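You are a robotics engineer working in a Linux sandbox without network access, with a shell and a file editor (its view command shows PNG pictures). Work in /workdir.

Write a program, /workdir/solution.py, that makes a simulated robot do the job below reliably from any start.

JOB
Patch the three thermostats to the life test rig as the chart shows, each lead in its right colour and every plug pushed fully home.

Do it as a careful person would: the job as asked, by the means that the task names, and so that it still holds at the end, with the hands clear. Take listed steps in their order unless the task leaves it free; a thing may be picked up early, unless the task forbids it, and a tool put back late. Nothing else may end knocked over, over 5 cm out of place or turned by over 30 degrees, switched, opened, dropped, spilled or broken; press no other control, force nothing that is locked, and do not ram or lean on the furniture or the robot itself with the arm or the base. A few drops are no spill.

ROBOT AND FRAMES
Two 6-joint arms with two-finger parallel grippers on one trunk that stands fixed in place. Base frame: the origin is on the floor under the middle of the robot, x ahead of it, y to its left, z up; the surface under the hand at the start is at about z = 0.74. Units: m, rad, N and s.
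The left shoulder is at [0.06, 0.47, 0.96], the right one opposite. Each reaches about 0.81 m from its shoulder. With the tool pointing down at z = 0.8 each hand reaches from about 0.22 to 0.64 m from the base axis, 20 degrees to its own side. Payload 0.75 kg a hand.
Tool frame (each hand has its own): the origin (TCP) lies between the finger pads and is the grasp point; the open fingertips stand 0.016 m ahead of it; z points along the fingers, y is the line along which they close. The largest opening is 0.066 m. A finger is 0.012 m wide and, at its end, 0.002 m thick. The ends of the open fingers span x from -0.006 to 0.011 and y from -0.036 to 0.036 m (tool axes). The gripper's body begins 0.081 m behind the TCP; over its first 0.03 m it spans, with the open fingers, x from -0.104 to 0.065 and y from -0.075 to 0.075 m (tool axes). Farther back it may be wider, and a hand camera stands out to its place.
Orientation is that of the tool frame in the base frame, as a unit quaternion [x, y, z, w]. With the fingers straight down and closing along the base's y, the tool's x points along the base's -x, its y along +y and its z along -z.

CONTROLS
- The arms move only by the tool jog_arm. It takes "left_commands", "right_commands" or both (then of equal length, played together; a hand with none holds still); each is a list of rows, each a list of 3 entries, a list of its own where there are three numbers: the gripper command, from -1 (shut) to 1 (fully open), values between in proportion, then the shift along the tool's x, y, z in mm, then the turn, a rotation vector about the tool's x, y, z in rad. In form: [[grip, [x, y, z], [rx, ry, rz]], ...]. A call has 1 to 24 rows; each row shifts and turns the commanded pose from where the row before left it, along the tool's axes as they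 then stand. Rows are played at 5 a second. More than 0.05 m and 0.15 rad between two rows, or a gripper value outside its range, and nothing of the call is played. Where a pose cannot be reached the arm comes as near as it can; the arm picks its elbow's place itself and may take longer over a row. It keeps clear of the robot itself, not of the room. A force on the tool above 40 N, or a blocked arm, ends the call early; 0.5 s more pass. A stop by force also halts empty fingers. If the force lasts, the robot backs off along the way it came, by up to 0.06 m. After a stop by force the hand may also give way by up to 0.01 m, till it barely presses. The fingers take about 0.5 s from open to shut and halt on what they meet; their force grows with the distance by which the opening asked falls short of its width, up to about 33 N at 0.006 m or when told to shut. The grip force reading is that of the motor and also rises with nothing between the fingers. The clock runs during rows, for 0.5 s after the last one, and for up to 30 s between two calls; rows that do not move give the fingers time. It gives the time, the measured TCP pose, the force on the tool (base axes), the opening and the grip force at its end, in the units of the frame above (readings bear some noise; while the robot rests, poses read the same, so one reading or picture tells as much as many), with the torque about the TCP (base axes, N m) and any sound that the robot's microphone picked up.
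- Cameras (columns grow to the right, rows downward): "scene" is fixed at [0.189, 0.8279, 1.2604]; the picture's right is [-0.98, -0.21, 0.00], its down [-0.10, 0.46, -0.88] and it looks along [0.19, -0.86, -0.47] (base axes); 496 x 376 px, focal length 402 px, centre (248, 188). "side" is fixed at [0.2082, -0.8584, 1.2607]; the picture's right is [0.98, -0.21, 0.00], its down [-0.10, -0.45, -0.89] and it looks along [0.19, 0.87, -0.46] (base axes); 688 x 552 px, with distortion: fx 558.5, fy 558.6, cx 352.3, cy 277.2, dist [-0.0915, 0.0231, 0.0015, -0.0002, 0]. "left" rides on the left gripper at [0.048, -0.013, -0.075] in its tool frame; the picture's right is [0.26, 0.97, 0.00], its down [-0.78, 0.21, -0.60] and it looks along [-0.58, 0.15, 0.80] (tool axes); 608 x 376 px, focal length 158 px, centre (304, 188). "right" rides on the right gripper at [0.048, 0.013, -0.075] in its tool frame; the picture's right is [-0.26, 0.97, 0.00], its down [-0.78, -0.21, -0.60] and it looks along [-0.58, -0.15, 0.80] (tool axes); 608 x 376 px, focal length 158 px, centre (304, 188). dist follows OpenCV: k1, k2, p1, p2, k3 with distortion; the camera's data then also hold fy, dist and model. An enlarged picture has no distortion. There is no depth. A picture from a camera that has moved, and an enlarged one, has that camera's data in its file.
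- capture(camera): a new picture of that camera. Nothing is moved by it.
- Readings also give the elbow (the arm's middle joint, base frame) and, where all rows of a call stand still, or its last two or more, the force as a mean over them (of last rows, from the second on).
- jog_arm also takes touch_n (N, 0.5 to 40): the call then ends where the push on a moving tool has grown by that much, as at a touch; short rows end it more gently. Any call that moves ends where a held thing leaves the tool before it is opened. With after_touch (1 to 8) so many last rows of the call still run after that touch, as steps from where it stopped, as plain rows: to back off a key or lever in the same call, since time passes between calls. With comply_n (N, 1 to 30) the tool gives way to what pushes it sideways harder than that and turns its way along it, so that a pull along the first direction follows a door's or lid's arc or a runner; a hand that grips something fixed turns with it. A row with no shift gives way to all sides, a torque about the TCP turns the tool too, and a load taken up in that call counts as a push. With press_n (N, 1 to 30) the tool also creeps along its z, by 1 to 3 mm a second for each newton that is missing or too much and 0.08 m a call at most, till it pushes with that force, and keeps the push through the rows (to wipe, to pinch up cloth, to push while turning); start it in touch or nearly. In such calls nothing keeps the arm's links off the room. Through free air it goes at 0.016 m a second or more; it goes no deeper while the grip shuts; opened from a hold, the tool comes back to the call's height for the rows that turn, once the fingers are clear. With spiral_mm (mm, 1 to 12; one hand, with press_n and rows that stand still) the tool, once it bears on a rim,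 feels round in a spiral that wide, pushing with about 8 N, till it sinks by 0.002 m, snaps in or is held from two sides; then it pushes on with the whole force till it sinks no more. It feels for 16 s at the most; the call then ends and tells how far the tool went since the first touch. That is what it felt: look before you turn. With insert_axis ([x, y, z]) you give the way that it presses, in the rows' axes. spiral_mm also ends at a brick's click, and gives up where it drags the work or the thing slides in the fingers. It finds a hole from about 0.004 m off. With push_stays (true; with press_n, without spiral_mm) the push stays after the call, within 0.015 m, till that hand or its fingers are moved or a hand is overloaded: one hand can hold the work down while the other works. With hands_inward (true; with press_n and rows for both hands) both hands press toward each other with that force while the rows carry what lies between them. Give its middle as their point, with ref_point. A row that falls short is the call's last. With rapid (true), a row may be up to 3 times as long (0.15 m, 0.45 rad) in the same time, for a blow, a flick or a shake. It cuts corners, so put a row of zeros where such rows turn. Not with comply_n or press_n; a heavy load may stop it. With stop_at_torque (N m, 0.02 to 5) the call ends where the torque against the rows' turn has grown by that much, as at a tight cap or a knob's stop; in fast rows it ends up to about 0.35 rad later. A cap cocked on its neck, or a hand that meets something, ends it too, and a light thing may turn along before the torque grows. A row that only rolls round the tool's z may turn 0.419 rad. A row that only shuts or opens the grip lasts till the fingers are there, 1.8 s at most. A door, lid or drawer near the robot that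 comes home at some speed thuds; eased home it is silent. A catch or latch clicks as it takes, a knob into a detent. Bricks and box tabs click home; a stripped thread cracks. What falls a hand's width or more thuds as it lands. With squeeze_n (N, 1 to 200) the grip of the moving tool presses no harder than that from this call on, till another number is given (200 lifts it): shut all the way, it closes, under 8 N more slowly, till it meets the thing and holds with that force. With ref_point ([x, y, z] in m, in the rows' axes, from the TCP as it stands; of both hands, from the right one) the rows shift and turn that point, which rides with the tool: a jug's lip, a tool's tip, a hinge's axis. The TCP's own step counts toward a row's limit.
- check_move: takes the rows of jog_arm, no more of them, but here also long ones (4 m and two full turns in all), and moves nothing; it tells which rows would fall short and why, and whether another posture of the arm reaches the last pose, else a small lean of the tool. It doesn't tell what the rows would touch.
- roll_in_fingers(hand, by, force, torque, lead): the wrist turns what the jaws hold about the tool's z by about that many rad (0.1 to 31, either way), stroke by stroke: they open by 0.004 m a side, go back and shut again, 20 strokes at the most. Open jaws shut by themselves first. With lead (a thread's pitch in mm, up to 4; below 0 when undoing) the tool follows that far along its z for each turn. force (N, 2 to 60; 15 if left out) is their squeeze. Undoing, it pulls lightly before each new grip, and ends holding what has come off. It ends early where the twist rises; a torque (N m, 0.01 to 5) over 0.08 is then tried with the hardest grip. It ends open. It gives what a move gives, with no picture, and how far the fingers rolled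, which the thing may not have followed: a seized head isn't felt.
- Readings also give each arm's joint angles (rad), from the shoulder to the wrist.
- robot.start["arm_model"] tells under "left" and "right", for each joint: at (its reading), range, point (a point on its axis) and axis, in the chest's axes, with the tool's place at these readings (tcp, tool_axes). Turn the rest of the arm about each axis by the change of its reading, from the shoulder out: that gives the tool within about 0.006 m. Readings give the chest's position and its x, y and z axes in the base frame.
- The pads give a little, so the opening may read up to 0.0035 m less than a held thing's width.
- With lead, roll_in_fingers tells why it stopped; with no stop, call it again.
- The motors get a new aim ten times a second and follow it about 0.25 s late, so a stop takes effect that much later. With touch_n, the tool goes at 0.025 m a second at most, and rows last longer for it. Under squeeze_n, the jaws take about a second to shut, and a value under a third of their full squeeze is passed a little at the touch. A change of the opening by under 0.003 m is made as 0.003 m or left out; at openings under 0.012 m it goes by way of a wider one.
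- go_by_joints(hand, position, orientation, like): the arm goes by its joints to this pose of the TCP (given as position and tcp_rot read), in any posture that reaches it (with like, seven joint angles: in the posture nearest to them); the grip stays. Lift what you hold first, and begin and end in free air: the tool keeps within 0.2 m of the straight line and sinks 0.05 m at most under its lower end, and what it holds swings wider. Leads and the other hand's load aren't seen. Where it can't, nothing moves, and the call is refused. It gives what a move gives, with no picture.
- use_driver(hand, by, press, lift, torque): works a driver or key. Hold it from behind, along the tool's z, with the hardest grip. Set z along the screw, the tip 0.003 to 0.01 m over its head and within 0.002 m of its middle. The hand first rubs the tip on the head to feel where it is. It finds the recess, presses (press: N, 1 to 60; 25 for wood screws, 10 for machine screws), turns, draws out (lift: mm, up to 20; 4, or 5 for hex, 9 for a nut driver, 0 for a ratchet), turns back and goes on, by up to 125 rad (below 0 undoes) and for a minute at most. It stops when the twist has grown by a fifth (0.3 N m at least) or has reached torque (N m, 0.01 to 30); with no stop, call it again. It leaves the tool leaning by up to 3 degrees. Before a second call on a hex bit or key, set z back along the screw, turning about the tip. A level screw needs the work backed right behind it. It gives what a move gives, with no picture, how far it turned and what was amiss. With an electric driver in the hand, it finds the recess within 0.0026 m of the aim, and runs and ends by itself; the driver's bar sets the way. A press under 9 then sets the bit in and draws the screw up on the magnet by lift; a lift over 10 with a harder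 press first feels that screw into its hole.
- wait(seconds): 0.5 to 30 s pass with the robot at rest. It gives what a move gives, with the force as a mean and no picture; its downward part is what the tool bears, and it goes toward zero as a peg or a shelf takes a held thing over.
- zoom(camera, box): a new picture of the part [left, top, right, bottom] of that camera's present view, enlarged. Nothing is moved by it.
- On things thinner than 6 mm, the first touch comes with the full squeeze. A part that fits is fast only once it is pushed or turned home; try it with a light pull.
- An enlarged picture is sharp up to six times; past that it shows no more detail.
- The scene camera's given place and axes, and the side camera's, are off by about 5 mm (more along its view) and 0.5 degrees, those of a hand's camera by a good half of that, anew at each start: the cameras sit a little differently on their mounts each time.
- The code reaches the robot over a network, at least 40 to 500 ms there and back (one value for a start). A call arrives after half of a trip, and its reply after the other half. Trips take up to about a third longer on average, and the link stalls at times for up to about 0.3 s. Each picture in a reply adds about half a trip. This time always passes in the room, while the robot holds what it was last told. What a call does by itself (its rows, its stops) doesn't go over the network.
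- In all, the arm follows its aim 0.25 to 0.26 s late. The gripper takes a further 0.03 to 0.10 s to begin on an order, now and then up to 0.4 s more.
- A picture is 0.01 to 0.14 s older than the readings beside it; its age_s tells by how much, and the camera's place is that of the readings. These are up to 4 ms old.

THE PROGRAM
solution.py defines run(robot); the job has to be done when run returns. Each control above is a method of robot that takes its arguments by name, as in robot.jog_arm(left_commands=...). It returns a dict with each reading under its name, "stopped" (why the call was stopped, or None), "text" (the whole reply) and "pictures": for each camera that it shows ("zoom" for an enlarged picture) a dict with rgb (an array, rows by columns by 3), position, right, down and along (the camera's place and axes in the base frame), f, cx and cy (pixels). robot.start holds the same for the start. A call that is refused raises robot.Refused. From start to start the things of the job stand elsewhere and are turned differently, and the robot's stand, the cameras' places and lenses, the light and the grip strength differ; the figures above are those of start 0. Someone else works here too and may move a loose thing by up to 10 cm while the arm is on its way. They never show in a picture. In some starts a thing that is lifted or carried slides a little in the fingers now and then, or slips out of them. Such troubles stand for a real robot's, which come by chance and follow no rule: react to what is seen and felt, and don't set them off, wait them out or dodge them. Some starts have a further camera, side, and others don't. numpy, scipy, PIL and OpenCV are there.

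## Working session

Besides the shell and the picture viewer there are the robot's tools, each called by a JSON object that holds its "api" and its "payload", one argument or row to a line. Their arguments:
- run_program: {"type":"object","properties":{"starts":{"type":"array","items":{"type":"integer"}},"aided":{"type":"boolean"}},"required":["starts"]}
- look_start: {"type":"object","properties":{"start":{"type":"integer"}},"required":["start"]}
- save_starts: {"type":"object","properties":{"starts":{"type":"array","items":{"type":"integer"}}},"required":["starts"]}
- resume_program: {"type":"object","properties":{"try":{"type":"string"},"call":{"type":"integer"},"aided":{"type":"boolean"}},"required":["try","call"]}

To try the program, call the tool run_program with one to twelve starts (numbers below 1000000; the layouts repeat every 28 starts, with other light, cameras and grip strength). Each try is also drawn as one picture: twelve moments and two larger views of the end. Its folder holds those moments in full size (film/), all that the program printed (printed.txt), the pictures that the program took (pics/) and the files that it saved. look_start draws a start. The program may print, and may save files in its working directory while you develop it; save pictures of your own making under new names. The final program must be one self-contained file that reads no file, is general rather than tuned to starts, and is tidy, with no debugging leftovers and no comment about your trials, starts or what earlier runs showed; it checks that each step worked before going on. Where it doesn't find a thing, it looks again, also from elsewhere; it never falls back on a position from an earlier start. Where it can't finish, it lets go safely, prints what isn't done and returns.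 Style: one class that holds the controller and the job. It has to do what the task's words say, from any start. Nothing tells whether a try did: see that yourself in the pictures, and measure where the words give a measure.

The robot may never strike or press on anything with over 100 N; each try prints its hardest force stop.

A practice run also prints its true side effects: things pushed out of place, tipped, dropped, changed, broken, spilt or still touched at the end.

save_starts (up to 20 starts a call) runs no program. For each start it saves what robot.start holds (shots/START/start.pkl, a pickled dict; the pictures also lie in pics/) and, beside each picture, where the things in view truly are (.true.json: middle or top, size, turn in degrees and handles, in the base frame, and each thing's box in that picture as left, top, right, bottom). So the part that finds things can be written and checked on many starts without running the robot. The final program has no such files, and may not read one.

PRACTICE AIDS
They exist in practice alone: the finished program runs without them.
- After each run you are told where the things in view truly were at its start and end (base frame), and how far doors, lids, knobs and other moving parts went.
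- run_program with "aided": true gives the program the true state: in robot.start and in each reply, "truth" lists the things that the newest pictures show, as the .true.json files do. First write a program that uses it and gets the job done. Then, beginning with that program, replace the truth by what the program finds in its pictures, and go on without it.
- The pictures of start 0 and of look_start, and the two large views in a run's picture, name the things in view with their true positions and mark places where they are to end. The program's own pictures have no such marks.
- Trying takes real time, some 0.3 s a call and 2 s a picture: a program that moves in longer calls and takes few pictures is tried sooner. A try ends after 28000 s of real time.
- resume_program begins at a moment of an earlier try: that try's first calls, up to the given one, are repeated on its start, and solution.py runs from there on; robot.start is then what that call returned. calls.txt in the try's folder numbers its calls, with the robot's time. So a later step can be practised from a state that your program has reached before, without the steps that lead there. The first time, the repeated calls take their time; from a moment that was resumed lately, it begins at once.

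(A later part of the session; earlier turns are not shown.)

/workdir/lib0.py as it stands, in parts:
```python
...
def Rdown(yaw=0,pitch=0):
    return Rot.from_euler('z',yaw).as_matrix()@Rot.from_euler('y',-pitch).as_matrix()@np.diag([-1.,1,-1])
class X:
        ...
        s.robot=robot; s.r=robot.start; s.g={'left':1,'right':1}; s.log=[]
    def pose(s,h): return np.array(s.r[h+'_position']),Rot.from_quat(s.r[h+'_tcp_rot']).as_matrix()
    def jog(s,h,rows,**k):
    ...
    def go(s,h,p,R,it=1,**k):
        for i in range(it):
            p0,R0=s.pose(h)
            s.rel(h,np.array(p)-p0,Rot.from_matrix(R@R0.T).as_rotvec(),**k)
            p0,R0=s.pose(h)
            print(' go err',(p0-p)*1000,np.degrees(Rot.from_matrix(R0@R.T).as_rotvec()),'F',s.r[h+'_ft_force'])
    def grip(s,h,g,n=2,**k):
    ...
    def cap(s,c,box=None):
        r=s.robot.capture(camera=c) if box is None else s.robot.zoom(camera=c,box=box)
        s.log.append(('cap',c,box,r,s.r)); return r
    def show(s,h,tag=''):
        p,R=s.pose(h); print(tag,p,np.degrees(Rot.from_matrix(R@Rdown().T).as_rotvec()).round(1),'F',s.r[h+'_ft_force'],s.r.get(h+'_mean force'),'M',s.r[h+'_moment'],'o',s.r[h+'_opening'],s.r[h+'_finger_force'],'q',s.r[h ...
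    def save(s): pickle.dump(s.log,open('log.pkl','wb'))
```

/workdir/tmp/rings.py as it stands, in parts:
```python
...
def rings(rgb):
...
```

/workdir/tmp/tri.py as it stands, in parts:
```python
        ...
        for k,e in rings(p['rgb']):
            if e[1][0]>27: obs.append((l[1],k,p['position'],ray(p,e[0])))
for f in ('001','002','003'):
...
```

```bash
cd /workdir; python3 - <<'E'
import cv2,numpy as np
a=cv2.imread('runs/003_start0/pics/003_zoom.png')[140:250,190:510]
b=cv2.imread('runs/005_start0/pics/044_zoom.png')[90:376,240:430]
c=cv2.imread('runs/004_start0/pics/053_zoom.png')[0:286,240:530]
a=cv2.resize(a,None,fx=3.75,fy=3.75,interpolation=cv2.INTER_CUBIC)
bc=np.hstack([b,c]); bc=(255*(bc/255.)**.7).astype(np.uint8); bc=cv2.resize(bc,None,fx=2.5,fy=2.5,interpolation=cv2.INTER_CUBIC)
cv2.imwrite('tmp/a.png',np.vstack([a,bc]))
E
```

```text
(no output)
```

View /workdir/tmp/a.png

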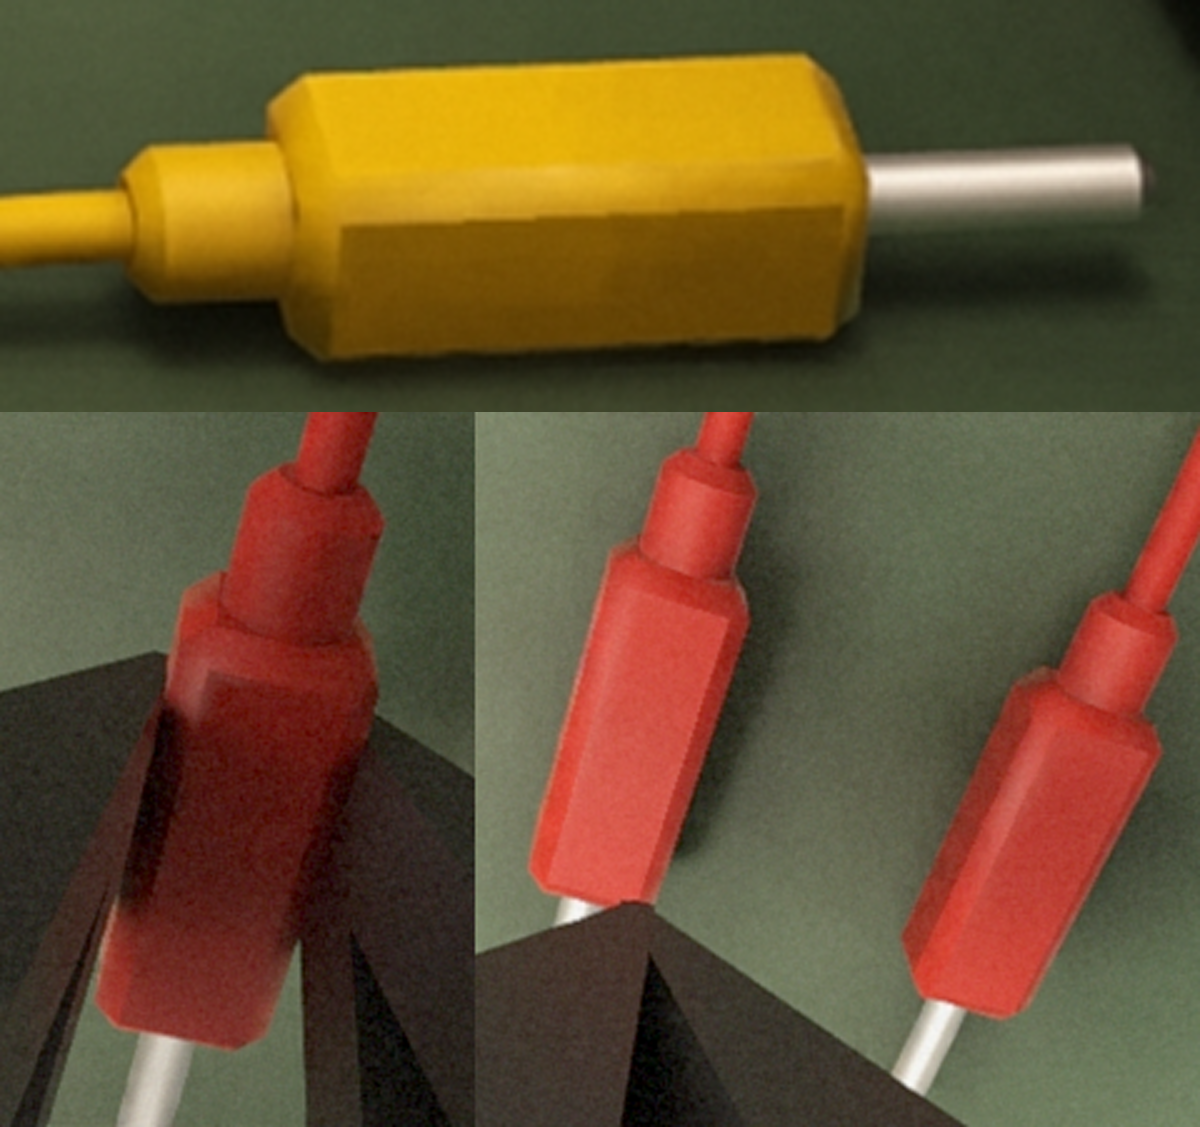

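```bash
cd /workdir; cat > e.py <<'E'
def run(robot):
    x=X(robot); t0=time.time(); print('start',time.time())
    for h,sg in (('left',1),('right',-1)):
        poses=[([.40,.27,.87],0,50),([.40,.12,.87],0,50),([.40,-.03,.87],0,50),([.36,.12,.95],0,30),
               ([.42,-.03,.84],0,0),([.42,.12,.84],25,0),([.42,.12,.80],-25,0),([.42,.28,.80],0,0),([.38,.28,.84],-30,15)]
        for p,yaw,pi in poses:
            x.go(h,np.array(p)*[1,sg,1],Rdown(np.radians(yaw*sg),np.radians(pi))); x.cap(h)
            x.cap(h,[184,30,424,178]);x.cap(h,[0,0,240,148]);x.cap(h,[368,0,608,148])
            if pi<40: x.cap(h,[204,130,404,254])
        x.go(h,[0.30,0.36*sg,0.97],Rdown(0,0))
    print(time.time()-t0,time.time())
    x.save()
E
cat lib0.py e.py > solution.py
```

```text
(no output)
```

{"api": "run_program", "payload": {
  "starts": [0,1,3,8],
  "aided": true
}}

```text
start 0: the program ran to its end; ended at 52 s after 104 calls; force stops 0; side effects: none; picture: runs/006_start0/film.png
truly, at the start (base frame, m): red test lead middle [0.367, 0.401, 0.743]; red test plug middle [0.465, 0.383, 0.746], turned -111.0 degrees; red test plug middle [0.452, 0.348, 0.746], turned -111.0 degrees; blue test lead middle [0.304, 0.297, 0.743]; blue test plug middle [0.402, 0.276, 0.746], turned -113.0 degrees; blue test plug middle [0.387, 0.241, 0.746], turned -113.0 degrees; yellow test lead middle [0.381, 0.224, 0.743]; yellow test plug middle [0.478, 0.238, 0.746], turned -123.0 degrees; yellow test plug middle [0.457, 0.206, 0.746], turned -123.0 degrees; red test lead middle [0.358, 0.03, 0.743]; red test plug middle [0.456, 0.009, 0.746], turned -113.0 degrees; red test plug middle [0.441, -0.026, 0.746], turned -113.0 degrees; blue test lead middle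 [0.306, -0.079, 0.743]; blue test plug middle [0.406, -0.068, 0.746], turned -95.0 degrees; blue test plug middle [0.403, -0.106, 0.746], turned -95.0 degrees; yellow test lead middle [0.368, 0.139, 0.743]
truly, at the end (base frame, m): red test lead middle [0.367, 0.401, 0.743]; red test plug middle [0.465, 0.383, 0.746], turned -111.0 degrees; red test plug middle [0.452, 0.348, 0.746], turned -111.0 degrees; blue test lead middle [0.304, 0.297, 0.743]; blue test plug middle [0.402, 0.276, 0.746], turned -113.0 degrees; blue test plug middle [0.387, 0.241, 0.746], turned -113.0 degrees; yellow test lead middle [0.381, 0.224, 0.743]; yellow test plug middle [0.478, 0.238, 0.746], turned -123.0 degrees; yellow test plug middle [0.457, 0.206, 0.746], turned -123.0 degrees; red test lead middle [0.358, 0.03, 0.743]; red test plug middle [0.456, 0.009, 0.746], turned -113.0 degrees; red test plug middle [0.441, -0.026, 0.746], turned -113.0 degrees; blue test lead middle [0.306, -0.079, 0.743]; blue test plug middle [0.406, -0.068, 0.746], turned -95.0 degrees; blue test plug middle [0.403, -0.106, 0.746], turned -95.0 degrees; yellow test lead middle [0.368, 0.139, 0.743]
start 1798636564.077879
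 go err [ 3.3 -0.5  5. ] [-0.6025 -0.207   0.4781] F [2.0, 0.0, 4.2]
 go err [-3.8  4.2 -5.1] [ 0.2006  0.0977 -0.1592] F [-2.7, 7.6, 2.4]
 go err [ 1.5 -0.6 -1.9] [ 0.7685 -0.0546 -0.021 ] F [-4.6, 12.7, 1.4]
 go err [-1.8 -4.6 -4.9] [ 0.0297 -0.2689 -0.1107] F [4.2, -8.9, -1.4]
 go err [-6.8  9.8 14.3] [-0.4583 -2.6351 -0.2291] F [-6.0, 7.4, 1.8]
 go err [  0.1   1.7 -10.8] [ 0.759   1.3422 -0.5142] F [9.6, -9.4, -3.1]
 go err [ 4.1 -0.9 13.9] [-1.1679 -1.0323  0.9865] F [1.2, -1.4, 3.4]
 go err [-2.7 -0.6 -8.7] [ 0.4583  1.1458 -1.1458] F [8.7, -4.7, -4.6]
 go err [1.7 1.7 2.3] [-0.2246 -0.1297  1.2371] F [7.1, -3.1, -3.4]
 go err [-5.6  0.3 -4.2] [-0.1146 -0.1146 -1.2605] F [-0.5, -0.3, -3.9]
 go err [1.9 4.8 5.3] [ 0.7201 -0.0546  0.0829] F [0.7, 1.3, 3.9]
 go err [-0.1 -9.6 -4.8] [-0.4707 -0.1584 -0.3459] F [-3.1, -7.6, 1.3]
 go err [-0.2 -0.5 -4. ] [-0.7681  0.0977  0.021 ] F [-3.5, -12.8, 0.6]
 go err [-0.7  7.5 -4.5] [ 0.     -0.1285  0.    ] F [4.4, 8.7, -1.2]
 go err [ -9.1 -13.1  -1.4] [-0.9167 -1.2604  0.2292] F [5.8, 9.7, -2.8]
 go err [ 0.7 -0.1  1.7] [0.1615 0.1989 0.8745] F [7.6, 7.9, -2.3]
 go err [ 3.8  2.7 13.5] [ 1.529  -1.0702 -1.2108] F [-0.9, -1.4, 2.8]
 go err [-0.7  1.4 -7.4] [-0.3438  1.0313  0.9167] F [9.0, 4.9, -3.9]
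 go err [ 1.7 -3.   1.5] [-0.002  -0.5433 -1.4017] F [6.8, 3.8, -2.0]
 go err [-4.4  0.1 -4.1] [0.3437 0.2292 1.7187] F [-1.6, 0.4, -4.9]
60.16527247428894 1798636624.2431507

start 1: the program ran to its end; ended at 51 s after 104 calls; force stops 0; side effects: none; picture: runs/006_start1/film.png
truly, at the start (base frame, m): red test lead middle [0.339, 0.228, 0.743]; red test plug middle [0.403, 0.297, 0.746], turned -63.0 degrees; red test plug middle [0.437, 0.27, 0.746], turned -55.0 degrees; blue test lead middle [0.355, 0.188, 0.744]; blue test plug middle [0.459, 0.191, 0.746], turned -94.0 degrees; blue test plug middle [0.446, 0.169, 0.746], turned -89.0 degrees; yellow test lead middle [0.334, 0.136, 0.743]; yellow test plug middle [0.434, 0.13, 0.746], turned -105.0 degrees; yellow test plug middle [0.424, 0.093, 0.746], turned -105.0 degrees; red test lead middle [0.355, -0.03, 0.743]; red test plug middle [0.455, -0.023, 0.746], turned -97.0 degrees; red test plug middle [0.45, -0.061, 0.746], turned -97.0 degrees; blue test lead middle [0.339, -0.096, 0.743]; blue test plug middle [0.44, -0.1, 0.746], turned -103.0 degrees; blue test plug middle [0.43, -0.137, 0.746], turned -103.0 degrees; yellow test lead middle [0.326, 0.05, 0.743]
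truly, at the end (base frame, m): red test lead middle [0.339, 0.228, 0.743]; red test plug middle [0.403, 0.297, 0.746], turned -63.0 degrees; red test plug middle [0.437, 0.27, 0.746], turned -55.0 degrees; blue test lead middle [0.355, 0.188, 0.744]; blue test plug middle [0.459, 0.191, 0.746], turned -94.0 degrees; blue test plug middle [0.446, 0.169, 0.746], turned -89.0 degrees; yellow test lead middle [0.334, 0.136, 0.743]; yellow test plug middle [0.434, 0.13, 0.746], turned -105.0 degrees; yellow test plug middle [0.424, 0.093, 0.746], turned -105.0 degrees; red test lead middle [0.355, -0.03, 0.743]; red test plug middle [0.455, -0.023, 0.746], turned -97.0 degrees; red test plug middle [0.45, -0.061, 0.746], turned -97.0 degrees; blue test lead middle [0.339, -0.096, 0.743]; blue test plug middle [0.44, -0.1, 0.746], turned -103.0 degrees; blue test plug middle [0.43, -0.137, 0.746], turned -103.0 degrees; yellow test lead middle [0.326, 0.05, 0.743]
start 1798636564.116087
 go err [ 0.2 -4.7  4.8] [-1.3771 -0.1584  0.2426] F [0.9, -2.4, 4.7]
 go err [-0.5  7.  -6.3] [0.8727 0.3056 0.0274] F [-3.5, 8.1, 1.8]
 go err [ 1.1  1.1 -1.5] [ 0.5608 -0.3107 -0.1179] F [-4.1, 12.8, 2.1]
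 go err [-0.7 -7.4 -6.4] [0.081  0.3438 0.1403] F [4.6, -9.6, -0.9]
 go err [-7.3 11.1 16.1] [-0.3437 -2.177  -0.1146] F [-11.2, 15.4, 2.9]
 go err [  3.1  -0.1 -10.9] [ 0.0127  0.4725 -0.6263] F [9.5, -9.6, -2.7]
 go err [ 1.5  1.4 11.2] [-0.435  -0.3732  1.0987] F [-0.6, 1.1, 2.3]
 go err [-1.4 -2.  -7.9] [ 0.1146  0.9167 -1.2604] F [8.9, -5.2, -4.4]
 go err [0.9 2.1 2.2] [ 0.0603 -0.4411  1.1779] F [7.5, -4.7, -2.8]
 go err [-3.9 -0.6 -4. ] [ 0.      0.3438 -1.4896] F [-0.9, -0.5, -5.2]
 go err [-0.2  6.8  3.8] [ 1.2732  0.0977 -0.291 ] F [0.6, 1.6, 3.2]
 go err [-0.8 -9.4 -6.6] [-0.8235  0.0977 -0.1312] F [-3.9, -8.4, 1.8]
 go err [ 1.6 -0.5 -2.4] [-0.8239 -0.0546 -0.1313] F [-4.0, -14.3, 1.4]
 go err [-0.7  6.3 -4.4] [ 0.1542 -0.2689  0.7533] F [5.5, 10.4, -0.6]
 go err [ -6.2 -11.   12.8] [ 0.3437 -2.177  -0.2292] F [-5.3, -6.6, 2.1]
 go err [-0.1 -1.2 -9.5] [-0.4976  0.932   0.4023] F [10.3, 9.2, -3.6]
 go err [ 4.1  1.3 11.8] [ 0.8692 -0.7458 -0.6505] F [-0.9, -0.5, 2.1]
 go err [-3.3  3.  -7.5] [-0.3438  0.8021  0.8021] F [8.4, 5.9, -4.4]
 go err [ 2.5 -4.3  1.4] [ 0.1152 -0.2764 -1.0352] F [7.7, 3.5, -3.6]
 go err [-5.4 -0.6 -4. ] [0.     0.2292 1.0313] F [-0.7, -0.2, -5.6]
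61.460939168930054 1798636625.5770257

start 3: the program ran to its end; ended at 53 s after 104 calls; force stops 0; side effects: none; picture: runs/006_start3/film.png
truly, at the start (base frame, m): red test lead middle [0.349, 0.236, 0.743]; red test plug middle [0.428, 0.297, 0.746], turned -63.0 degrees; red test plug middle [0.446, 0.263, 0.746], turned -63.0 degrees; blue test lead middle [0.34, 0.168, 0.744]; blue test plug middle [0.438, 0.208, 0.746], turned -76.0 degrees; blue test plug middle [0.434, 0.171, 0.746], turned -73.0 degrees; yellow test lead middle [0.348, 0.12, 0.744]; yellow test plug middle [0.444, 0.133, 0.746], turned -94.0 degrees; yellow test plug middle [0.448, 0.097, 0.746], turned -93.0 degrees; red test lead middle [0.359, -0.062, 0.743]; red test plug middle [0.457, -0.041, 0.746], turned -88.0 degrees; red test plug middle [0.458, -0.079, 0.746], turned -88.0 degrees; blue test lead middle [0.282, -0.114, 0.743]; blue test plug middle [0.38, -0.092, 0.746], turned -89.0 degrees; blue test plug middle [0.381, -0.13, 0.746], turned -89.0 degrees; yellow test lead middle [0.329, 0.032, 0.743]
truly, at the end (base frame, m): red test lead middle [0.349, 0.236, 0.743]; red test plug middle [0.428, 0.297, 0.746], turned -63.0 degrees; red test plug middle [0.446, 0.263, 0.746], turned -63.0 degrees; blue test lead middle [0.34, 0.168, 0.744]; blue test plug middle [0.438, 0.208, 0.746], turned -76.0 degrees; blue test plug middle [0.434, 0.171, 0.746], turned -73.0 degrees; yellow test lead middle [0.348, 0.12, 0.744]; yellow test plug middle [0.444, 0.133, 0.746], turned -94.0 degrees; yellow test plug middle [0.448, 0.097, 0.746], turned -93.0 degrees; red test lead middle [0.359, -0.062, 0.743]; red test plug middle [0.457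, -0.041, 0.746], turned -88.0 degrees; red test plug middle [0.458, -0.079, 0.746], turned -88.0 degrees; blue test lead middle [0.282, -0.114, 0.743]; blue test plug middle [0.38, -0.092, 0.746], turned -89.0 degrees; blue test plug middle [0.381, -0.13, 0.746], turned -89.0 degrees; yellow test lead middle [0.329, 0.032, 0.743]
start 1798636563.9003108
 go err [ 1.1 -5.1  5.1] [-1.0321 -0.207  -0.2283] F [1.2, -2.3, 3.9]
 go err [-1.1  7.9 -4. ] [0.3115 0.0977 0.1452] F [-3.1, 7.1, 2.2]
 go err [ 2.3  0.3 -3.2] [0.6713 0.0977 0.1866] F [-4.4, 12.8, 1.8]
 go err [ 0.  -5.3 -4.7] [ 0.0593 -0.2689 -0.2214] F [3.8, -8.1, -1.6]
 go err [-7.2 11.5 11.2] [ 0.     -2.177   0.2292] F [-7.0, 8.8, 0.1]
 go err [ 1.3 -0.4 -8.5] [ 0.3236  0.6588 -0.5143] F [9.6, -9.4, -2.5]
 go err [ 1.9 -1.6 13.5] [-1.3418 -0.7588  0.8745] F [0.2, -0.1, 2.7]
 go err [-0.6 -0.3 -8.8] [ 0.5729  1.1458 -0.8021] F [7.7, -2.8, -4.5]
 go err [0.5 2.5 1.6] [ 0.0854 -0.4635  0.9295] F [6.3, -3.0, -2.9]
 go err [-3.6  2.  -4.3] [-0.2292  0.2292 -1.375 ] F [-0.4, 0.3, -4.6]
 go err [4.3 1.2 3.8] [ 0.81   -0.5669 -0.3811] F [2.0, 1.4, 4.0]
 go err [-4.6 -3.1 -5.2] [-0.4985  0.3056  0.5265] F [-3.6, -6.8, 2.4]
 go err [ 2.9 -0.6 -1.8] [-0.7751  0.0977 -0.2351] F [-4.1, -11.9, 1.7]
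 go err [-1.   4.8 -5.5] [-0.0593 -0.3796  0.2214] F [3.8, 9.1, -1.7]
 go err [ -8.2 -12.6   9.5] [-0.3437 -1.8333  0.    ] F [-7.6, -10.2, 0.5]
 go err [ 2.2  0.  -7.5] [0.211  0.4225 0.1784] F [9.5, 8.7, -2.7]
 go err [ 2.7  0.3 12.3] [ 0.9566 -0.6094 -0.8745] F [-1.7, -1.7, 2.0]
 go err [-1.7  1.8 -7.2] [-0.4583  0.9167  0.9167] F [7.8, 4.1, -4.0]
 go err [ 0.9 -2.   1.2] [ 0.0099 -0.4378 -0.8051] F [6.6, 3.6, -2.7]
 go err [-3.6 -1.1 -2.4] [0.2292 0.1146 1.0313] F [-0.7, 0.4, -3.9]
61.449413537979126 1798636625.3497233

start 8: the program ran to its end; ended at 62 s after 104 calls; force stops 0; side effects: none; picture: runs/006_start8/film.png
truly, at the start (base frame, m): red test lead middle [0.351, 0.362, 0.743]; red test plug middle [0.443, 0.403, 0.746], turned -77.0 degrees; red test plug middle [0.452, 0.366, 0.746], turned -77.0 degrees; blue test lead middle [0.371, 0.253, 0.743]; blue test plug middle [0.455, 0.31, 0.746], turned -67.0 degrees; blue test plug middle [0.469, 0.275, 0.746], turned -66.0 degrees; yellow test lead middle [0.326, 0.2, 0.744]; yellow test plug middle [0.422, 0.231, 0.746], turned -81.0 degrees; yellow test plug middle [0.425, 0.193, 0.746], turned -84.0 degrees; red test lead middle [0.361, 0.029, 0.743]; red test plug middle [0.458, 0.067, 0.746], turned -73.0 degrees; red test plug middle [0.456, 0.029, 0.746], turned -74.0 degrees; blue test lead middle [0.364, -0.027, 0.743]; blue test plug middle [0.462, -0.012, 0.746], turned -91.0 degrees; blue test plug middle [0.463, -0.05, 0.746], turned -93.0 degrees; yellow test lead middle [0.469, 0.219, 0.744]
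truly, at the end (base frame, m): red test lead middle [0.351, 0.362, 0.743]; red test plug middle [0.443, 0.403, 0.746], turned -77.0 degrees; red test plug middle [0.452, 0.366, 0.746], turned -77.0 degrees; blue test lead middle [0.371, 0.253, 0.743]; blue test plug middle [0.455, 0.31, 0.746], turned -67.0 degrees; blue test plug middle [0.469, 0.275, 0.746], turned -66.0 degrees; yellow test lead middle [0.326, 0.2, 0.744]; yellow test plug middle [0.422, 0.231, 0.746], turned -81.0 degrees; yellow test plug middle [0.425, 0.193, 0.746], turned -84.0 degrees; red test lead middle [0.361, 0.029, 0.743]; red test plug middle [0.458, 0.067, 0.746], turned -73.0 degrees; red test plug middle [0.456, 0.029, 0.746], turned -74.0 degrees; blue test lead middle [0.364, -0.027, 0.743]; blue test plug middle [0.462, -0.012, 0.746], turned -91.0 degrees; blue test plug middle [0.463, -0.05, 0.746], turned -93.0 degrees; yellow test lead middle [0.469, 0.219, 0.744]
start 1798636563.9050894
 go err [-1.  -5.1  6.6] [-1.1214  0.2016  0.2357] F [-0.6, -1.4, 3.8]
 go err [-0.8  6.7 -6.1] [ 0.7689 -0.207  -0.021 ] F [-2.5, 8.0, 1.3]
 go err [ 3.2  1.6 -2.4] [ 0.6646 -0.0546 -0.0694] F [-5.0, 12.2, 2.3]
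 go err [-2.1 -5.8 -6.6] [ 0.0593  0.0929 -0.2214] F [4.5, -9.2, -1.1]
 go err [-7.  10.7 13.1] [ 0.     -2.4061  0.    ] F [-4.1, 5.8, 1.6]
 go err [  0.4   1.3 -10.1] [ 0.2985  0.7701 -0.6505] F [10.1, -9.1, -3.5]
 go err [ 3.1 -0.6 13.2] [-1.2801 -1.0077  1.0986] F [2.1, -1.4, 2.6]
 go err [-3.  -1.3 -8.5] [ 0.2292  0.8021 -0.8021] F [7.7, -4.4, -4.3]
 go err [2.3 2.7 3.2] [ 0.178  -0.0022  1.163 ] F [7.2, -3.1, -3.2]
 go err [-5.2 -1.2 -3. ] [-0.2292 -0.1146 -1.4896] F [-0.4, -0.8, -4.5]
 go err [0.9 5.7 3.9] [ 1.1845 -0.207   0.1728] F [0.4, 0.4, 3.8]
 go err [ 0.5 -7.3 -6.5] [-0.4153  0.0977 -0.1936] F [-4.4, -6.0, 2.4]
 go err [ 2.  -0.3  0.3] [-0.7271 -0.0546 -0.339 ] F [-4.4, -11.7, 1.3]
 go err [-0.8  4.7 -6.1] [-0.2293 -0.0178  0.413 ] F [5.3, 8.6, -1.1]
 go err [ -6.2 -11.5  12.6] [ 0.3437 -2.0624 -0.1146] F [-5.2, -7.4, 1.4]
 go err [-0.3  0.  -9.8] [-0.3484  0.5468  0.5143] F [10.2, 9.6, -3.8]
 go err [ 2.5  2.5 13.5] [ 0.8942 -0.8578 -0.7624] F [1.3, 0.9, 3.0]
 go err [-2.1  0.9 -9. ] [-0.2292  1.1459  0.5729] F [8.3, 3.4, -4.9]
 go err [ 2.  -3.5  1.4] [ 0.0271  0.0527 -1.024 ] F [5.6, 4.1, -3.0]
 go err [-3.5 -1.4 -3.3] [ 0.     -0.2292  1.375 ] F [-0.5, -0.5, -5.0]
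65.60495591163635 1798636629.510044
```

```bash
cd /workdir; ls . runs; cat > vis.py <<'E'
import cv2, numpy as np
from types import SimpleNamespace as NS
from scipy.spatial.transform import Rotation as Rot
from scipy.ndimage import map_coordinates
def rot(v): return Rot.from_rotvec(v).as_matrix()
def mkview(p):
    return NS(rgb=p['rgb'],f=p['f'],c=np.array([p['cx'],p['cy']])-.5,o=np.array(p['position'],float),
              R=Rot.from_matrix(np.array([p['right'],p['down'],p['along']]).T).as_matrix(),
              img=cv2.GaussianBlur(p['rgb'].astype(np.float32),(0,0),.8))
def project(v,P):
    q=(np.asarray(P)-v.o)@v.R
    return q[...,:2]/np.maximum(q[...,2:],1e-3)*v.f+v.c
def rays(v,u):
    u=np.asarray(u,float)
    return np.concatenate([(u-v.c)/v.f,np.ones(u.shape[:-1]+(1,))],-1)@v.R.T
def on_level(v,u,z):
    d=rays(v,u); return v.o+d*((z-v.o[2])/d[...,2:])
def sample(img,u):
    s=u.shape[:-1]; m=u.reshape(-1,s[-1],2).astype(np.float32)
    return cv2.remap(img,m[...,0],m[...,1],cv2.INTER_LINEAR,borderMode=cv2.BORDER_CONSTANT,borderValue=0).reshape(s+img.shape[2:])
def tint(c,col):
    r,g,b=c[...,0],c[...,1],c[...,2]
    if col=='red': return (r-np.maximum(g,b))/(r+np.maximum(g,b)+12)/.6
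    if col=='blue': return (b-r)/(b+r+12)/.6
    if col=='yellow': return np.minimum((g-b)/(g+b+12)/.7,(r-.6*g)/(r+g+12)/.18)
SHAPE=np.array([6,1.5,1.5,30,4.2,8,16,2,.7])
def plug_parts(sh=SHAPE):
    w,c,e,L,rr,rl,pl,pr,pc=sh
    def octa(x,w,c): return [(x,a*p,b*q) for a in(1,-1) for b in(1,-1) for p,q in((w,w-c),(w-c,w))]
    def circ(x,r): return [(x,r*np.cos(t),r*np.sin(t)) for t in np.arange(24)*np.pi/12]
    body=octa(0,w-e,c)+octa(-e,w,c)+octa(e-L,w,c)+octa(-L,w-e,c)
    boot=circ(-L,rr)+circ(1.5-L-rl,rr)+circ(-L-rl,rr-1.5)
    pin=circ(0,pr)+circ(pl-pc,pr)+circ(pl,pr-pc)
    return [np.array(x)/1000 for x in(body,boot,pin)]
def outline(v,p,R,parts,step=3.):
    """samples of silhouette: (part, i, j, t), normals"""
    us=[project(v,P@R.T+p) for P in parts]
    hs=[cv2.convexHull(u.astype(np.float32),returnPoints=False)[:,0] for u in us]
    out=[]
    for k,(u,h) in enumerate(zip(us,hs)):
        mid=u.mean(0); a,b=u[h],u[np.roll(h,-1)]
        L=np.linalg.norm(b-a,axis=1); cum=np.r_[0,np.cumsum(L)]
        s=np.arange(step/2,cum[-1],step); e=np.searchsorted(cum,s)-1; t=(s-cum[e])/L[e]
        n=(b-a)[e][:,::-1]*[1,-1]/L[e,None]; q=a[e]+(b-a)[e]*t[:,None]
        n*=np.sign(((q-mid)*n).sum(1))[:,None]
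        for m in range(len(q)):
            if all(cv2.pointPolygonTest(us[o][hs[o]].astype(np.float32),tuple(map(float,q[m]+n[m])),True)<-1 for o in range(3) if o!=k):
                out.append((k,h[e[m]],np.roll(h,-1)[e[m]],t[m],*n[m]))
    return np.array(out)
def pts(o,parts):
    off=np.r_[0,np.cumsum([len(x) for x in parts])][o[:,0].astype(int)]; V=np.vstack(parts)
    return V[off+o[:,1].astype(int)]*(1-o[:,3:4])+V[off+o[:,2].astype(int)]*o[:,3:4]
def edges(v,u,n,ispin,col,reach):
    s=np.arange(-reach-3,reach+3.01,.5)
    U=u[:,None]+n[:,None]*s[None,:,None]
    c=sample(v.img,U); h,w=v.img.shape[:2]
    inside=((U>=1)&(U<=[w-2,h-2])).all((1,2))
    t=np.clip(tint(c,col),0,1)
    grey=np.minimum(c[...,0],c[...,2]*1.2)
    grey=grey/np.maximum(np.percentile(grey[ispin],85) if ispin.any() else 1,20)*(1-t)
    m=np.where(ispin[:,None],grey,t)
    gate=m[:,:-8]-m[:,8:]
    g=np.linalg.norm(np.sqrt(c[:,2:-6]+4)-np.sqrt(c[:,6:-2]+4),axis=2)
    g1=np.linalg.norm(c[:,3:-5]-c[:,5:-3],axis=2)
    sc=gate*g*np.exp(-.5*(s[4:-4]/reach)**2)
    k=sc.argmax(1); i=np.arange(len(u))
    W=g1**2*(np.abs(np.arange(g1.shape[1])-k[:,None])<=3)
    d=(W*s[4:-4]).sum(1)/(W.sum(1)+1e-9)
    ok=inside&(gate[i,k]>.25)&(k>0)&(k<gate.shape[1]-1)
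    return d,ok
def fit_plug(v,p,R,col,sig_p,sig_r,reach=(8,5,3,3),sh=SHAPE):
    parts=plug_parts(sh); x=np.zeros(6); sig=np.r_[sig_p,sig_r]
    def pose(x): return p+x[:3],R@rot(x[3:])
    for rc in reach:
        pp,RR=pose(x); o=outline(v,pp,RR,parts)
        if len(o)<10: return None
        P=pts(o,parts); n=o[:,4:6]; u=project(v,P@RR.T+pp)
        d,ok=edges(v,u,n,o[:,0]==2,col,rc); tgt=u+n*d[:,None]
        def res(x):
            pp,RR=pose(x); return ((project(v,P@RR.T+pp)-tgt)*n).sum(1)[ok]
        if ok.sum()<12: return None
        for it in range(3):
            r=res(x); J=np.array([(res(x+np.eye(6)[k]*1e-5)-r)/1e-5 for k in range(6)]).T
            w=1/(1+(r/(rc/4))**2)/(rc/3)**2
            H=J.T@(J*w[:,None])+np.diag(sig**-2.)
            x=x-np.linalg.solve(H,J.T@(w*r)+x/sig**2)
    pp,RR=pose(x); r=res(x); good=np.zeros(len(o),bool); good[ok]=np.abs(r)<1.2
    return NS(p=pp,R=RR,o=o,tgt=tgt,ok=ok,good=good,H=H,share=good[o[:,0]<2].mean(),pin=good[o[:,0]==2].mean() if (o[:,0]==2).any() else 0,rms=np.sqrt(np.mean(r[np.abs(r)<1.2]**2)))
def draw_fit(im,v,F,k=1):
    for q,ok,g in zip(F.tgt,F.ok,F.good):
        if ok: cv2.circle(im,tuple(np.round((q+.5)*k-.5).astype(int)),1,(0,255,0) if g else (255,0,255),-1)
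    for P in plug_parts():
        u=project(v,P@F.R.T+F.p); cv2.polylines(im,[np.round(cv2.convexHull(((u+.5)*k-.5).astype(np.float32))*16).astype(np.int32)],True,(255,255,255),1,cv2.LINE_AA,4)
E
cat > tmp/t1.py <<'E'
import sys,pickle,json; sys.path[:0]=['.','tmp']
from vis import *; from mont import mont
from scipy.optimize import least_squares
np.set_printoptions(precision=3,suppress=True,linewidth=200)
def tp(t):
    R=rot([0,0,np.radians(t['yaw']+90)]); return np.array(t['centre'])+R[:,0]*.011,R
def init(v,col,p,R):
    # snap to nearest blob
    m=(tint(v.img,col)>.5).astype(np.uint8); c=p-R[:,0]*.015
    k=max(3,int(.008*v.f/((c-v.o)@v.R[:,2]))); m=cv2.morphologyEx(m,cv2.MORPH_OPEN,cv2.getStructuringElement(2,(k,k)))
    n,l,st,ce=cv2.connectedComponentsWithStats(m)
    if n<2: return None
    P=on_level(v,ce[1:],.746); d=np.linalg.norm(P-c,axis=1); i=d.argmin()
    x,y,w,h,_=st[i+1]
    if d[i]>.017 or x<5 or y<5 or x+w>m.shape[1]-5 or y+h>m.shape[0]-5: return None
    return P[i]+R[:,0]*.016
if __name__=='__main__':
    data=[];ims=[]
    for s in (0,1,3,8):
        L=pickle.load(open(f'runs/006_start{s}/log.pkl','rb'))
        for l in L:
            if l[0]=='cap' and l[2] is not None and l[2][0]==184:
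                v=mkview(l[3]['pictures']['zoom']); im=cv2.resize(v.rgb[...,::-1],None,fx=2,fy=2); n=0
                for t in l[3]['truth']:
                    if 'plug' not in t['name']: continue
                    col=t['name'].split()[0]; p,R=tp(t); p0=init(v,col,p,R)
                    if p0 is None: continue
                    F=fit_plug(v,p0,R,col,[.01,.01,.01],[.1,.1,.1])
                    if F and F.share>.6 and F.pin>.4:
                        draw_fit(im,v,F,2); n+=1; data.append((v,F,col))
                        if len(data)<25: print(s,l[1],col,(F.p-p)*1e3,np.degrees(Rot.from_matrix(F.R@R.T).as_rotvec()),round(F.share,2),round(F.pin,2),round(F.rms,2))
                if n>1: ims.append(im)
    print(len(data)); cv2.imwrite('tmp/a.png',ims[5])
    # shape refinement
    sh=SHAPE.copy().astype(float)
    for it in range(4):
        A=np.zeros((9,9));b=np.zeros(9)
        for v,F,col in data:
            F=fit_plug(v,F.p,F.R,col,[.01]*3,[.1]*3,(3,3),sh)
            if F is None: continue
            def res(x):
                P=pts(F.o,plug_parts(sh+x[6:])); return ((project(v,P@(F.R@rot(x[3:6])).T+F.p+x[:3])-F.tgt)*F.o[:,4:6]).sum(1)[F.good]
            r=res(np.zeros(15));J=np.array([(res(np.eye(15)[k]*1e-5)-r)/1e-5 for k in range(15)]).T
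            Q=np.linalg.qr(J[:,:6])[0]; Js=J[:,6:]-Q@(Q.T@J[:,6:]); A+=Js.T@Js; b+=Js.T@r
        A[0,0]+=1e9; sh-=np.linalg.solve(A+np.eye(9),b); print(sh)
E
python3 tmp/t1.py
```

```text
.:
e.py
lib0.py
pics
runs
shots
solution.py
start0
tmp

runs:
003_start0
004_start0
005_start0
006_start0
006_start1
006_start3
006_start8
0 left yellow [12.375  3.099 -0.065] [ 0.584 -1.235 -1.301] 0.93 0.86 0.35
0 left yellow [11.564  6.397  3.114] [-0.519 -0.314 -1.711] 0.95 0.59 0.38
0 left red [ 9.471  7.323 -1.245] [ 2.593 -2.    -1.316] 0.95 0.8 0.33
0 left yellow [8.71  8.407 0.175] [ 1.354  0.391 -0.573] 0.98 1.0 0.34
0 left yellow [ 8.209  8.276 -0.937] [ 1.049  0.231 -1.343] 0.98 1.0 0.4
0 left red [ 4.149  6.411 -7.249] [ 3.077 -0.691 -0.93 ] 0.96 1.0 0.51
0 left red [ 3.711  5.772 -9.   ] [-2.266  1.878 -1.306] 0.91 0.58 0.42
0 left red [ 2.336  5.338 -4.165] [ 1.677  0.191 -1.576] 0.97 0.94 0.46
0 left red [ 1.291  5.368 -4.116] [ 3.048 -1.296 -1.222] 0.97 0.53 0.45
0 left blue [-1.014  5.535 -6.153] [ 2.359  0.82  -1.358] 0.78 0.84 0.47
0 left blue [-0.411  1.937 -1.084] [ 0.829  1.999 -1.145] 0.95 1.0 0.41
0 left red [ 1.989  1.203 -4.45 ] [ 2.011 -0.329 -2.352] 0.96 0.59 0.31
0 left blue [-0.667  2.368 -4.877] [-0.679  0.543 -1.646] 0.95 0.58 0.4
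0 left blue [-1.71   1.995 -5.201] [ 0.701 -0.661 -1.529] 0.89 0.75 0.47
0 left yellow [-5.364  1.568 -3.657] [ 2.512  2.897 -1.751] 0.87 0.62 0.41
0 right red [ 14.525 -12.197  -1.74 ] [-1.925 -0.954 -0.299] 0.92 0.62 0.41
0 right red [ 15.085 -13.34   -0.982] [-0.515 -1.929 -0.477] 0.94 0.5 0.4
0 right red [  7.457 -13.897 -10.407] [ 0.308 -0.821  0.361] 0.97 0.88 0.38
0 right blue [  8.858 -13.965  -9.948] [ 0.889 -0.753  0.781] 0.96 0.53 0.39
0 right blue [  9.459 -14.661  -8.993] [ 1.522 -1.174  0.691] 0.83 0.59 0.37
0 right blue [ 6.888  0.503 -0.178] [-0.395  2.347  1.756] 0.96 0.57 0.4
0 right blue [ 7.706  0.157 -0.417] [1.299 1.531 1.663] 0.86 0.65 0.41
0 right blue [-1.048 -6.105 -5.148] [-0.83   2.786  2.033] 0.96 0.64 0.38
0 right blue [-0.17  -6.128 -4.147] [-2.289  1.918  1.681] 0.88 0.97 0.4
78
[ 6.     1.465  1.711 30.164  4.064  8.068 15.421  1.758  0.581]
[ 6.     1.449  1.764 30.21   4.05   8.083 15.321  1.686  0.566]
[ 6.     1.471  1.755 30.123  4.047  8.096 15.323  1.665  0.605]
[ 6.     1.471  1.734 30.105  4.047  8.125 15.38   1.658  0.595]
```

View /workdir/tmp/a.png

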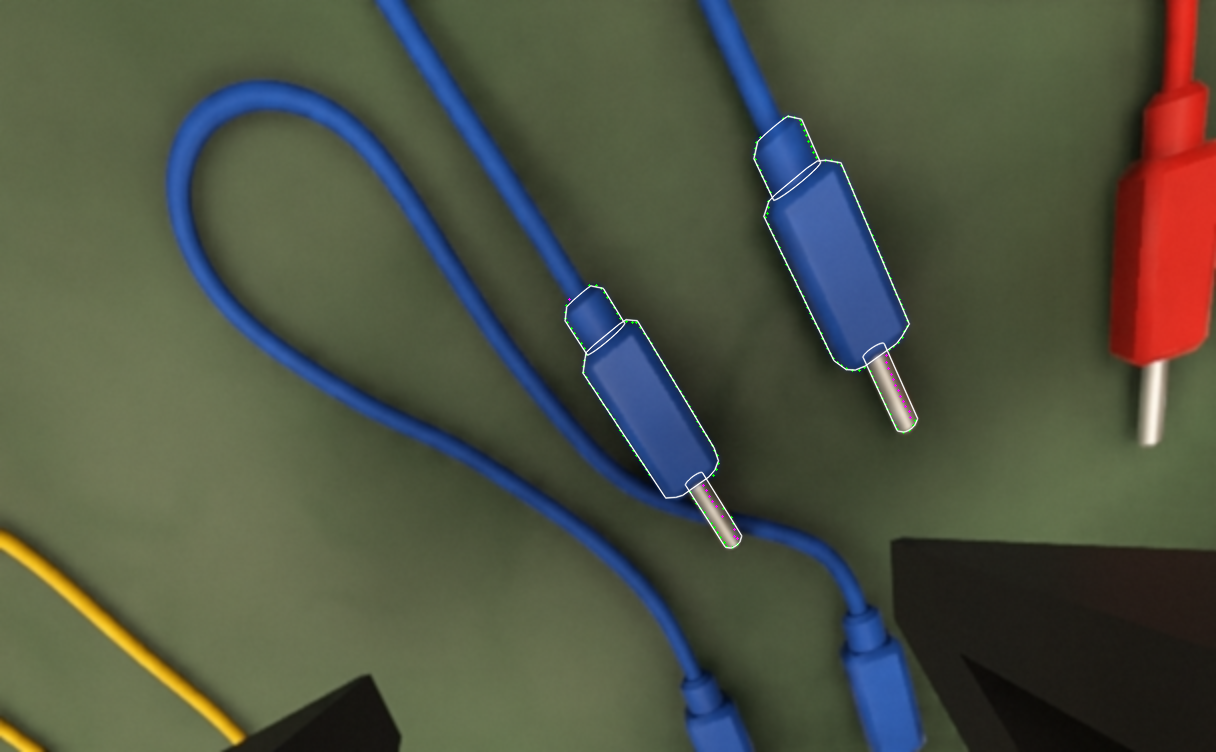

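```bash
cd /workdir; sed -i 's/^SHAPE=.*/SHAPE=np.array([6,1.5,1.7,30,4.03,8,15.5,1.8,.6])/' vis.py; cat > tmp/t2.py <<'E'
import sys,pickle,json,warnings; sys.path[:0]=['.','tmp']; warnings.simplefilter('ignore')
from vis import *; from t1 import tp,init; from rings import rings
out={}
for s in (0,1,3,8):
    L=pickle.load(open(f'runs/006_start{s}/log.pkl','rb')); poses=[]
    for l in L:
        if l[0]!='cap': continue
        h=l[1]
        if l[2] is None:
            v=mkview(l[3]['pictures'][h]); r=l[4]
            poses.append(dict(h=h,o=v.o,R=v.R,q=np.array(r[h+'_joint angles']),p=np.array(r[h+'_position']),T=Rot.from_quat(r[h+'_tcp_rot']).as_matrix(),F=np.array(r[h+'_ft_force']),rings=[],plugs=[])); continue
        v=mkview(l[3]['pictures']['zoom']); P=poses[-1]; P['o']=v.o;P['R']=v.R
        for k,e in rings(v.rgb):
            u=np.array(e[0]); X=on_level(v,u,.772); dep=(X-v.o)@v.R[:,2]
            if .44<X[0]<.6 and .012<e[1][1]*dep/v.f<.034 and e[1][0]*dep/v.f>.008: P['rings'].append((k,(u-v.c)/v.f,X))
        for t in l[3]['truth']:
            if 'plug' not in t['name']: continue
            col=t['name'].split()[0]; p,R=tp(t); p0=init(v,col,p,R)
            if p0 is None: continue
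            F=fit_plug(v,p0,R,col,[.01,.01,.01],[.1,.1,.1])
            if F and F.share>.75 and F.pin>.3:
                for a in (0,-.03): P['plugs'].append((p+R[:,0]*a,(project(v,F.p+F.R[:,0]*a)-v.c)/v.f))
    out[s]=poses
    print(s,[(len(P['rings']),len(P['plugs'])//2) for P in poses])
    for P in poses[:3]: print([(k[0],round(X[0],3),round(X[1],3)) for k,_,X in sorted(P['rings'],key=lambda r:-r[2][1])].__repr__().replace('np.float64',''))
pickle.dump(out,open('tmp/obs.pkl','wb'))
E
python3 tmp/t2.py
```

```text
0 [(11, 2), (14, 3), (13, 1), (25, 7), (4, 5), (4, 3), (3, 0), (1, 2), (5, 6), (12, 0), (15, 0), (13, 3), (27, 4), (5, 3), (5, 4), (3, 2), (2, 0), (5, 0)]
[('w', (0.547), (0.356)), ('w', (0.544), (0.315)), ('w', (0.541), (0.276)), ('r', (0.537), (0.229)), ('b', (0.534), (0.191)), ('y', (0.531), (0.154)), ('y', (0.531), (0.154)), ('w', (0.526), (0.093)), ('w', (0.524), (0.058)), ('w', (0.521), (0.024)), ('r', (0.518), (-0.016))]
[('w', (0.556), (0.341)), ('w', (0.553), (0.297)), ('r', (0.548), (0.245)), ('b', (0.544), (0.203)), ('y', (0.541), (0.163)), ('w', (0.535), (0.097)), ('w', (0.532), (0.059)), ('w', (0.529), (0.023)), ('w', (0.529), (0.023)), ('r', (0.525), (-0.021)), ('b', (0.522), (-0.055)), ('y', (0.519), (-0.089)), ('w', (0.514), (-0.145)), ('w', (0.511), (-0.177))]
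[('w', (0.541), (0.112)), ('w', (0.538), (0.071)), ('w', (0.535), (0.031)), ('r', (0.53), (-0.016)), ('b', (0.527), (-0.054)), ('y', (0.524), (-0.09)), ('w', (0.52), (-0.151)), ('w', (0.52), (-0.151)), ('w', (0.517), (-0.185)), ('w', (0.514), (-0.218)), ('r', (0.511), (-0.258)), ('b', (0.508), (-0.289)), ('y', (0.506), (-0.32))]
1 [(13, 0), (17, 0), (17, 0), (23, 0), (4, 2), (5, 4), (4, 3), (3, 2), (5, 4), (13, 0), (14, 1), (13, 4), (24, 6), (3, 5), (4, 3), (5, 2), (0, 0), (5, 0)]
[('w', (0.497), (0.323)), ('w', (0.503), (0.29)), ('w', (0.508), (0.256)), ('r', (0.514), (0.215)), ('b', (0.52), (0.18)), ('y', (0.525), (0.145)), ('y', (0.525), (0.144)), ('w', (0.536), (0.082)), ('w', (0.542), (0.045)), ('w', (0.548), (0.007)), ('r', (0.555), (-0.04)), ('b', (0.561), (-0.079)), ('y', (0.568), (-0.119))]
[('w', (0.472), (0.296)), ('w', (0.476), (0.266)), ('w', (0.476), (0.266)), ('w', (0.48), (0.236)), ('w', (0.48), (0.236)), ('r', (0.485), (0.198)), ('b', (0.489), (0.167)), ('y', (0.494), (0.136)), ('w', (0.502), (0.081)), ('w', (0.506), (0.048)), ('w', (0.511), (0.015)), ('w', (0.511), (0.015)), ('r', (0.516), (-0.026)), ('b', (0.521), (-0.061)), ('y', (0.526), (-0.095)), ('w', (0.534), (-0.156)), ('w', (0.539), (-0.192))]
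[('r', (0.468), (0.158)), ('b', (0.471), (0.13)), ('y', (0.474), (0.101)), ('y', (0.474), (0.1)), ('w', (0.479), (0.05)), ('w', (0.479), (0.05)), ('w', (0.482), (0.02)), ('w', (0.485), (-0.01)), ('r', (0.488), (-0.047)), ('b', (0.491), (-0.078)), ('y', (0.494), (-0.11)), ('w', (0.5), (-0.164)), ('w', (0.503), (-0.197)), ('w', (0.506), (-0.23)), ('r', (0.51), (-0.27)), ('b', (0.514), (-0.304)), ('y', (0.517), (-0.338))]
3 [(10, 0), (13, 4), (13, 3), (23, 10), (4, 1), (4, 3), (4, 3), (0, 1), (5, 5), (12, 0), (12, 0), (12, 0), (27, 0), (4, 4), (3, 3), (4, 2), (1, 0), (5, 0)]
[('w', (0.53), (0.3)), ('w', (0.527), (0.261)), ('w', (0.525), (0.223)), ('r', (0.521), (0.178)), ('b', (0.519), (0.142)), ('b', (0.519), (0.142)), ('y', (0.516), (0.107)), ('w', (0.512), (0.047)), ('w', (0.51), (0.013)), ('w', (0.508), (-0.02))]
[('w', (0.54), (0.317)), ('w', (0.537), (0.275)), ('w', (0.534), (0.235)), ('r', (0.53), (0.186)), ('b', (0.527), (0.147)), ('y', (0.525), (0.109)), ('w', (0.52), (0.045)), ('w', (0.518), (0.009)), ('w', (0.518), (0.009)), ('w', (0.515), (-0.027)), ('r', (0.512), (-0.069)), ('b', (0.509), (-0.103)), ('y', (0.507), (-0.136))]
[('b', (0.537), (0.165)), ('y', (0.534), (0.123)), ('w', (0.529), (0.054)), ('w', (0.526), (0.015)), ('w', (0.524), (-0.024)), ('r', (0.52), (-0.069)), ('b', (0.518), (-0.106)), ('y', (0.515), (-0.142)), ('y', (0.515), (-0.142)), ('w', (0.511), (-0.202)), ('w', (0.509), (-0.236)), ('w', (0.506), (-0.269)), ('r', (0.503), (-0.308))]
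8 [(13, 3), (11, 2), (8, 4), (17, 6), (5, 5), (1, 2), (0, 1), (0, 2), (7, 6), (13, 0), (15, 0), (15, 3), (28, 5), (5, 5), (1, 4), (0, 0), (0, 0), (6, 0)]
[('w', (0.592), (0.379)), ('w', (0.586), (0.339)), ('w', (0.58), (0.3)), ('r', (0.572), (0.254)), ('b', (0.566), (0.217)), ('y', (0.56), (0.181)), ('w', (0.551), (0.12)), ('w', (0.551), (0.12)), ('w', (0.545), (0.086)), ('w', (0.54), (0.053)), ('r', (0.534), (0.013)), ('b', (0.528), (-0.019)), ('y', (0.524), (-0.051))]
[('y', (0.596), (0.189)), ('w', (0.586), (0.12)), ('w', (0.58), (0.081)), ('w', (0.574), (0.043)), ('r', (0.566), (-0.002)), ('r', (0.566), (-0.002)), ('b', (0.56), (-0.038)), ('y', (0.555), (-0.073)), ('w', (0.546), (-0.132)), ('w', (0.54), (-0.165)), ('w', (0.535), (-0.198))]
[('y', (0.596), (-0.068)), ('w', (0.586), (-0.137)), ('w', (0.581), (-0.175)), ('w', (0.581), (-0.175)), ('w', (0.575), (-0.213)), ('r', (0.569), (-0.258)), ('b', (0.564), (-0.294)), ('y', (0.558), (-0.329))]
```

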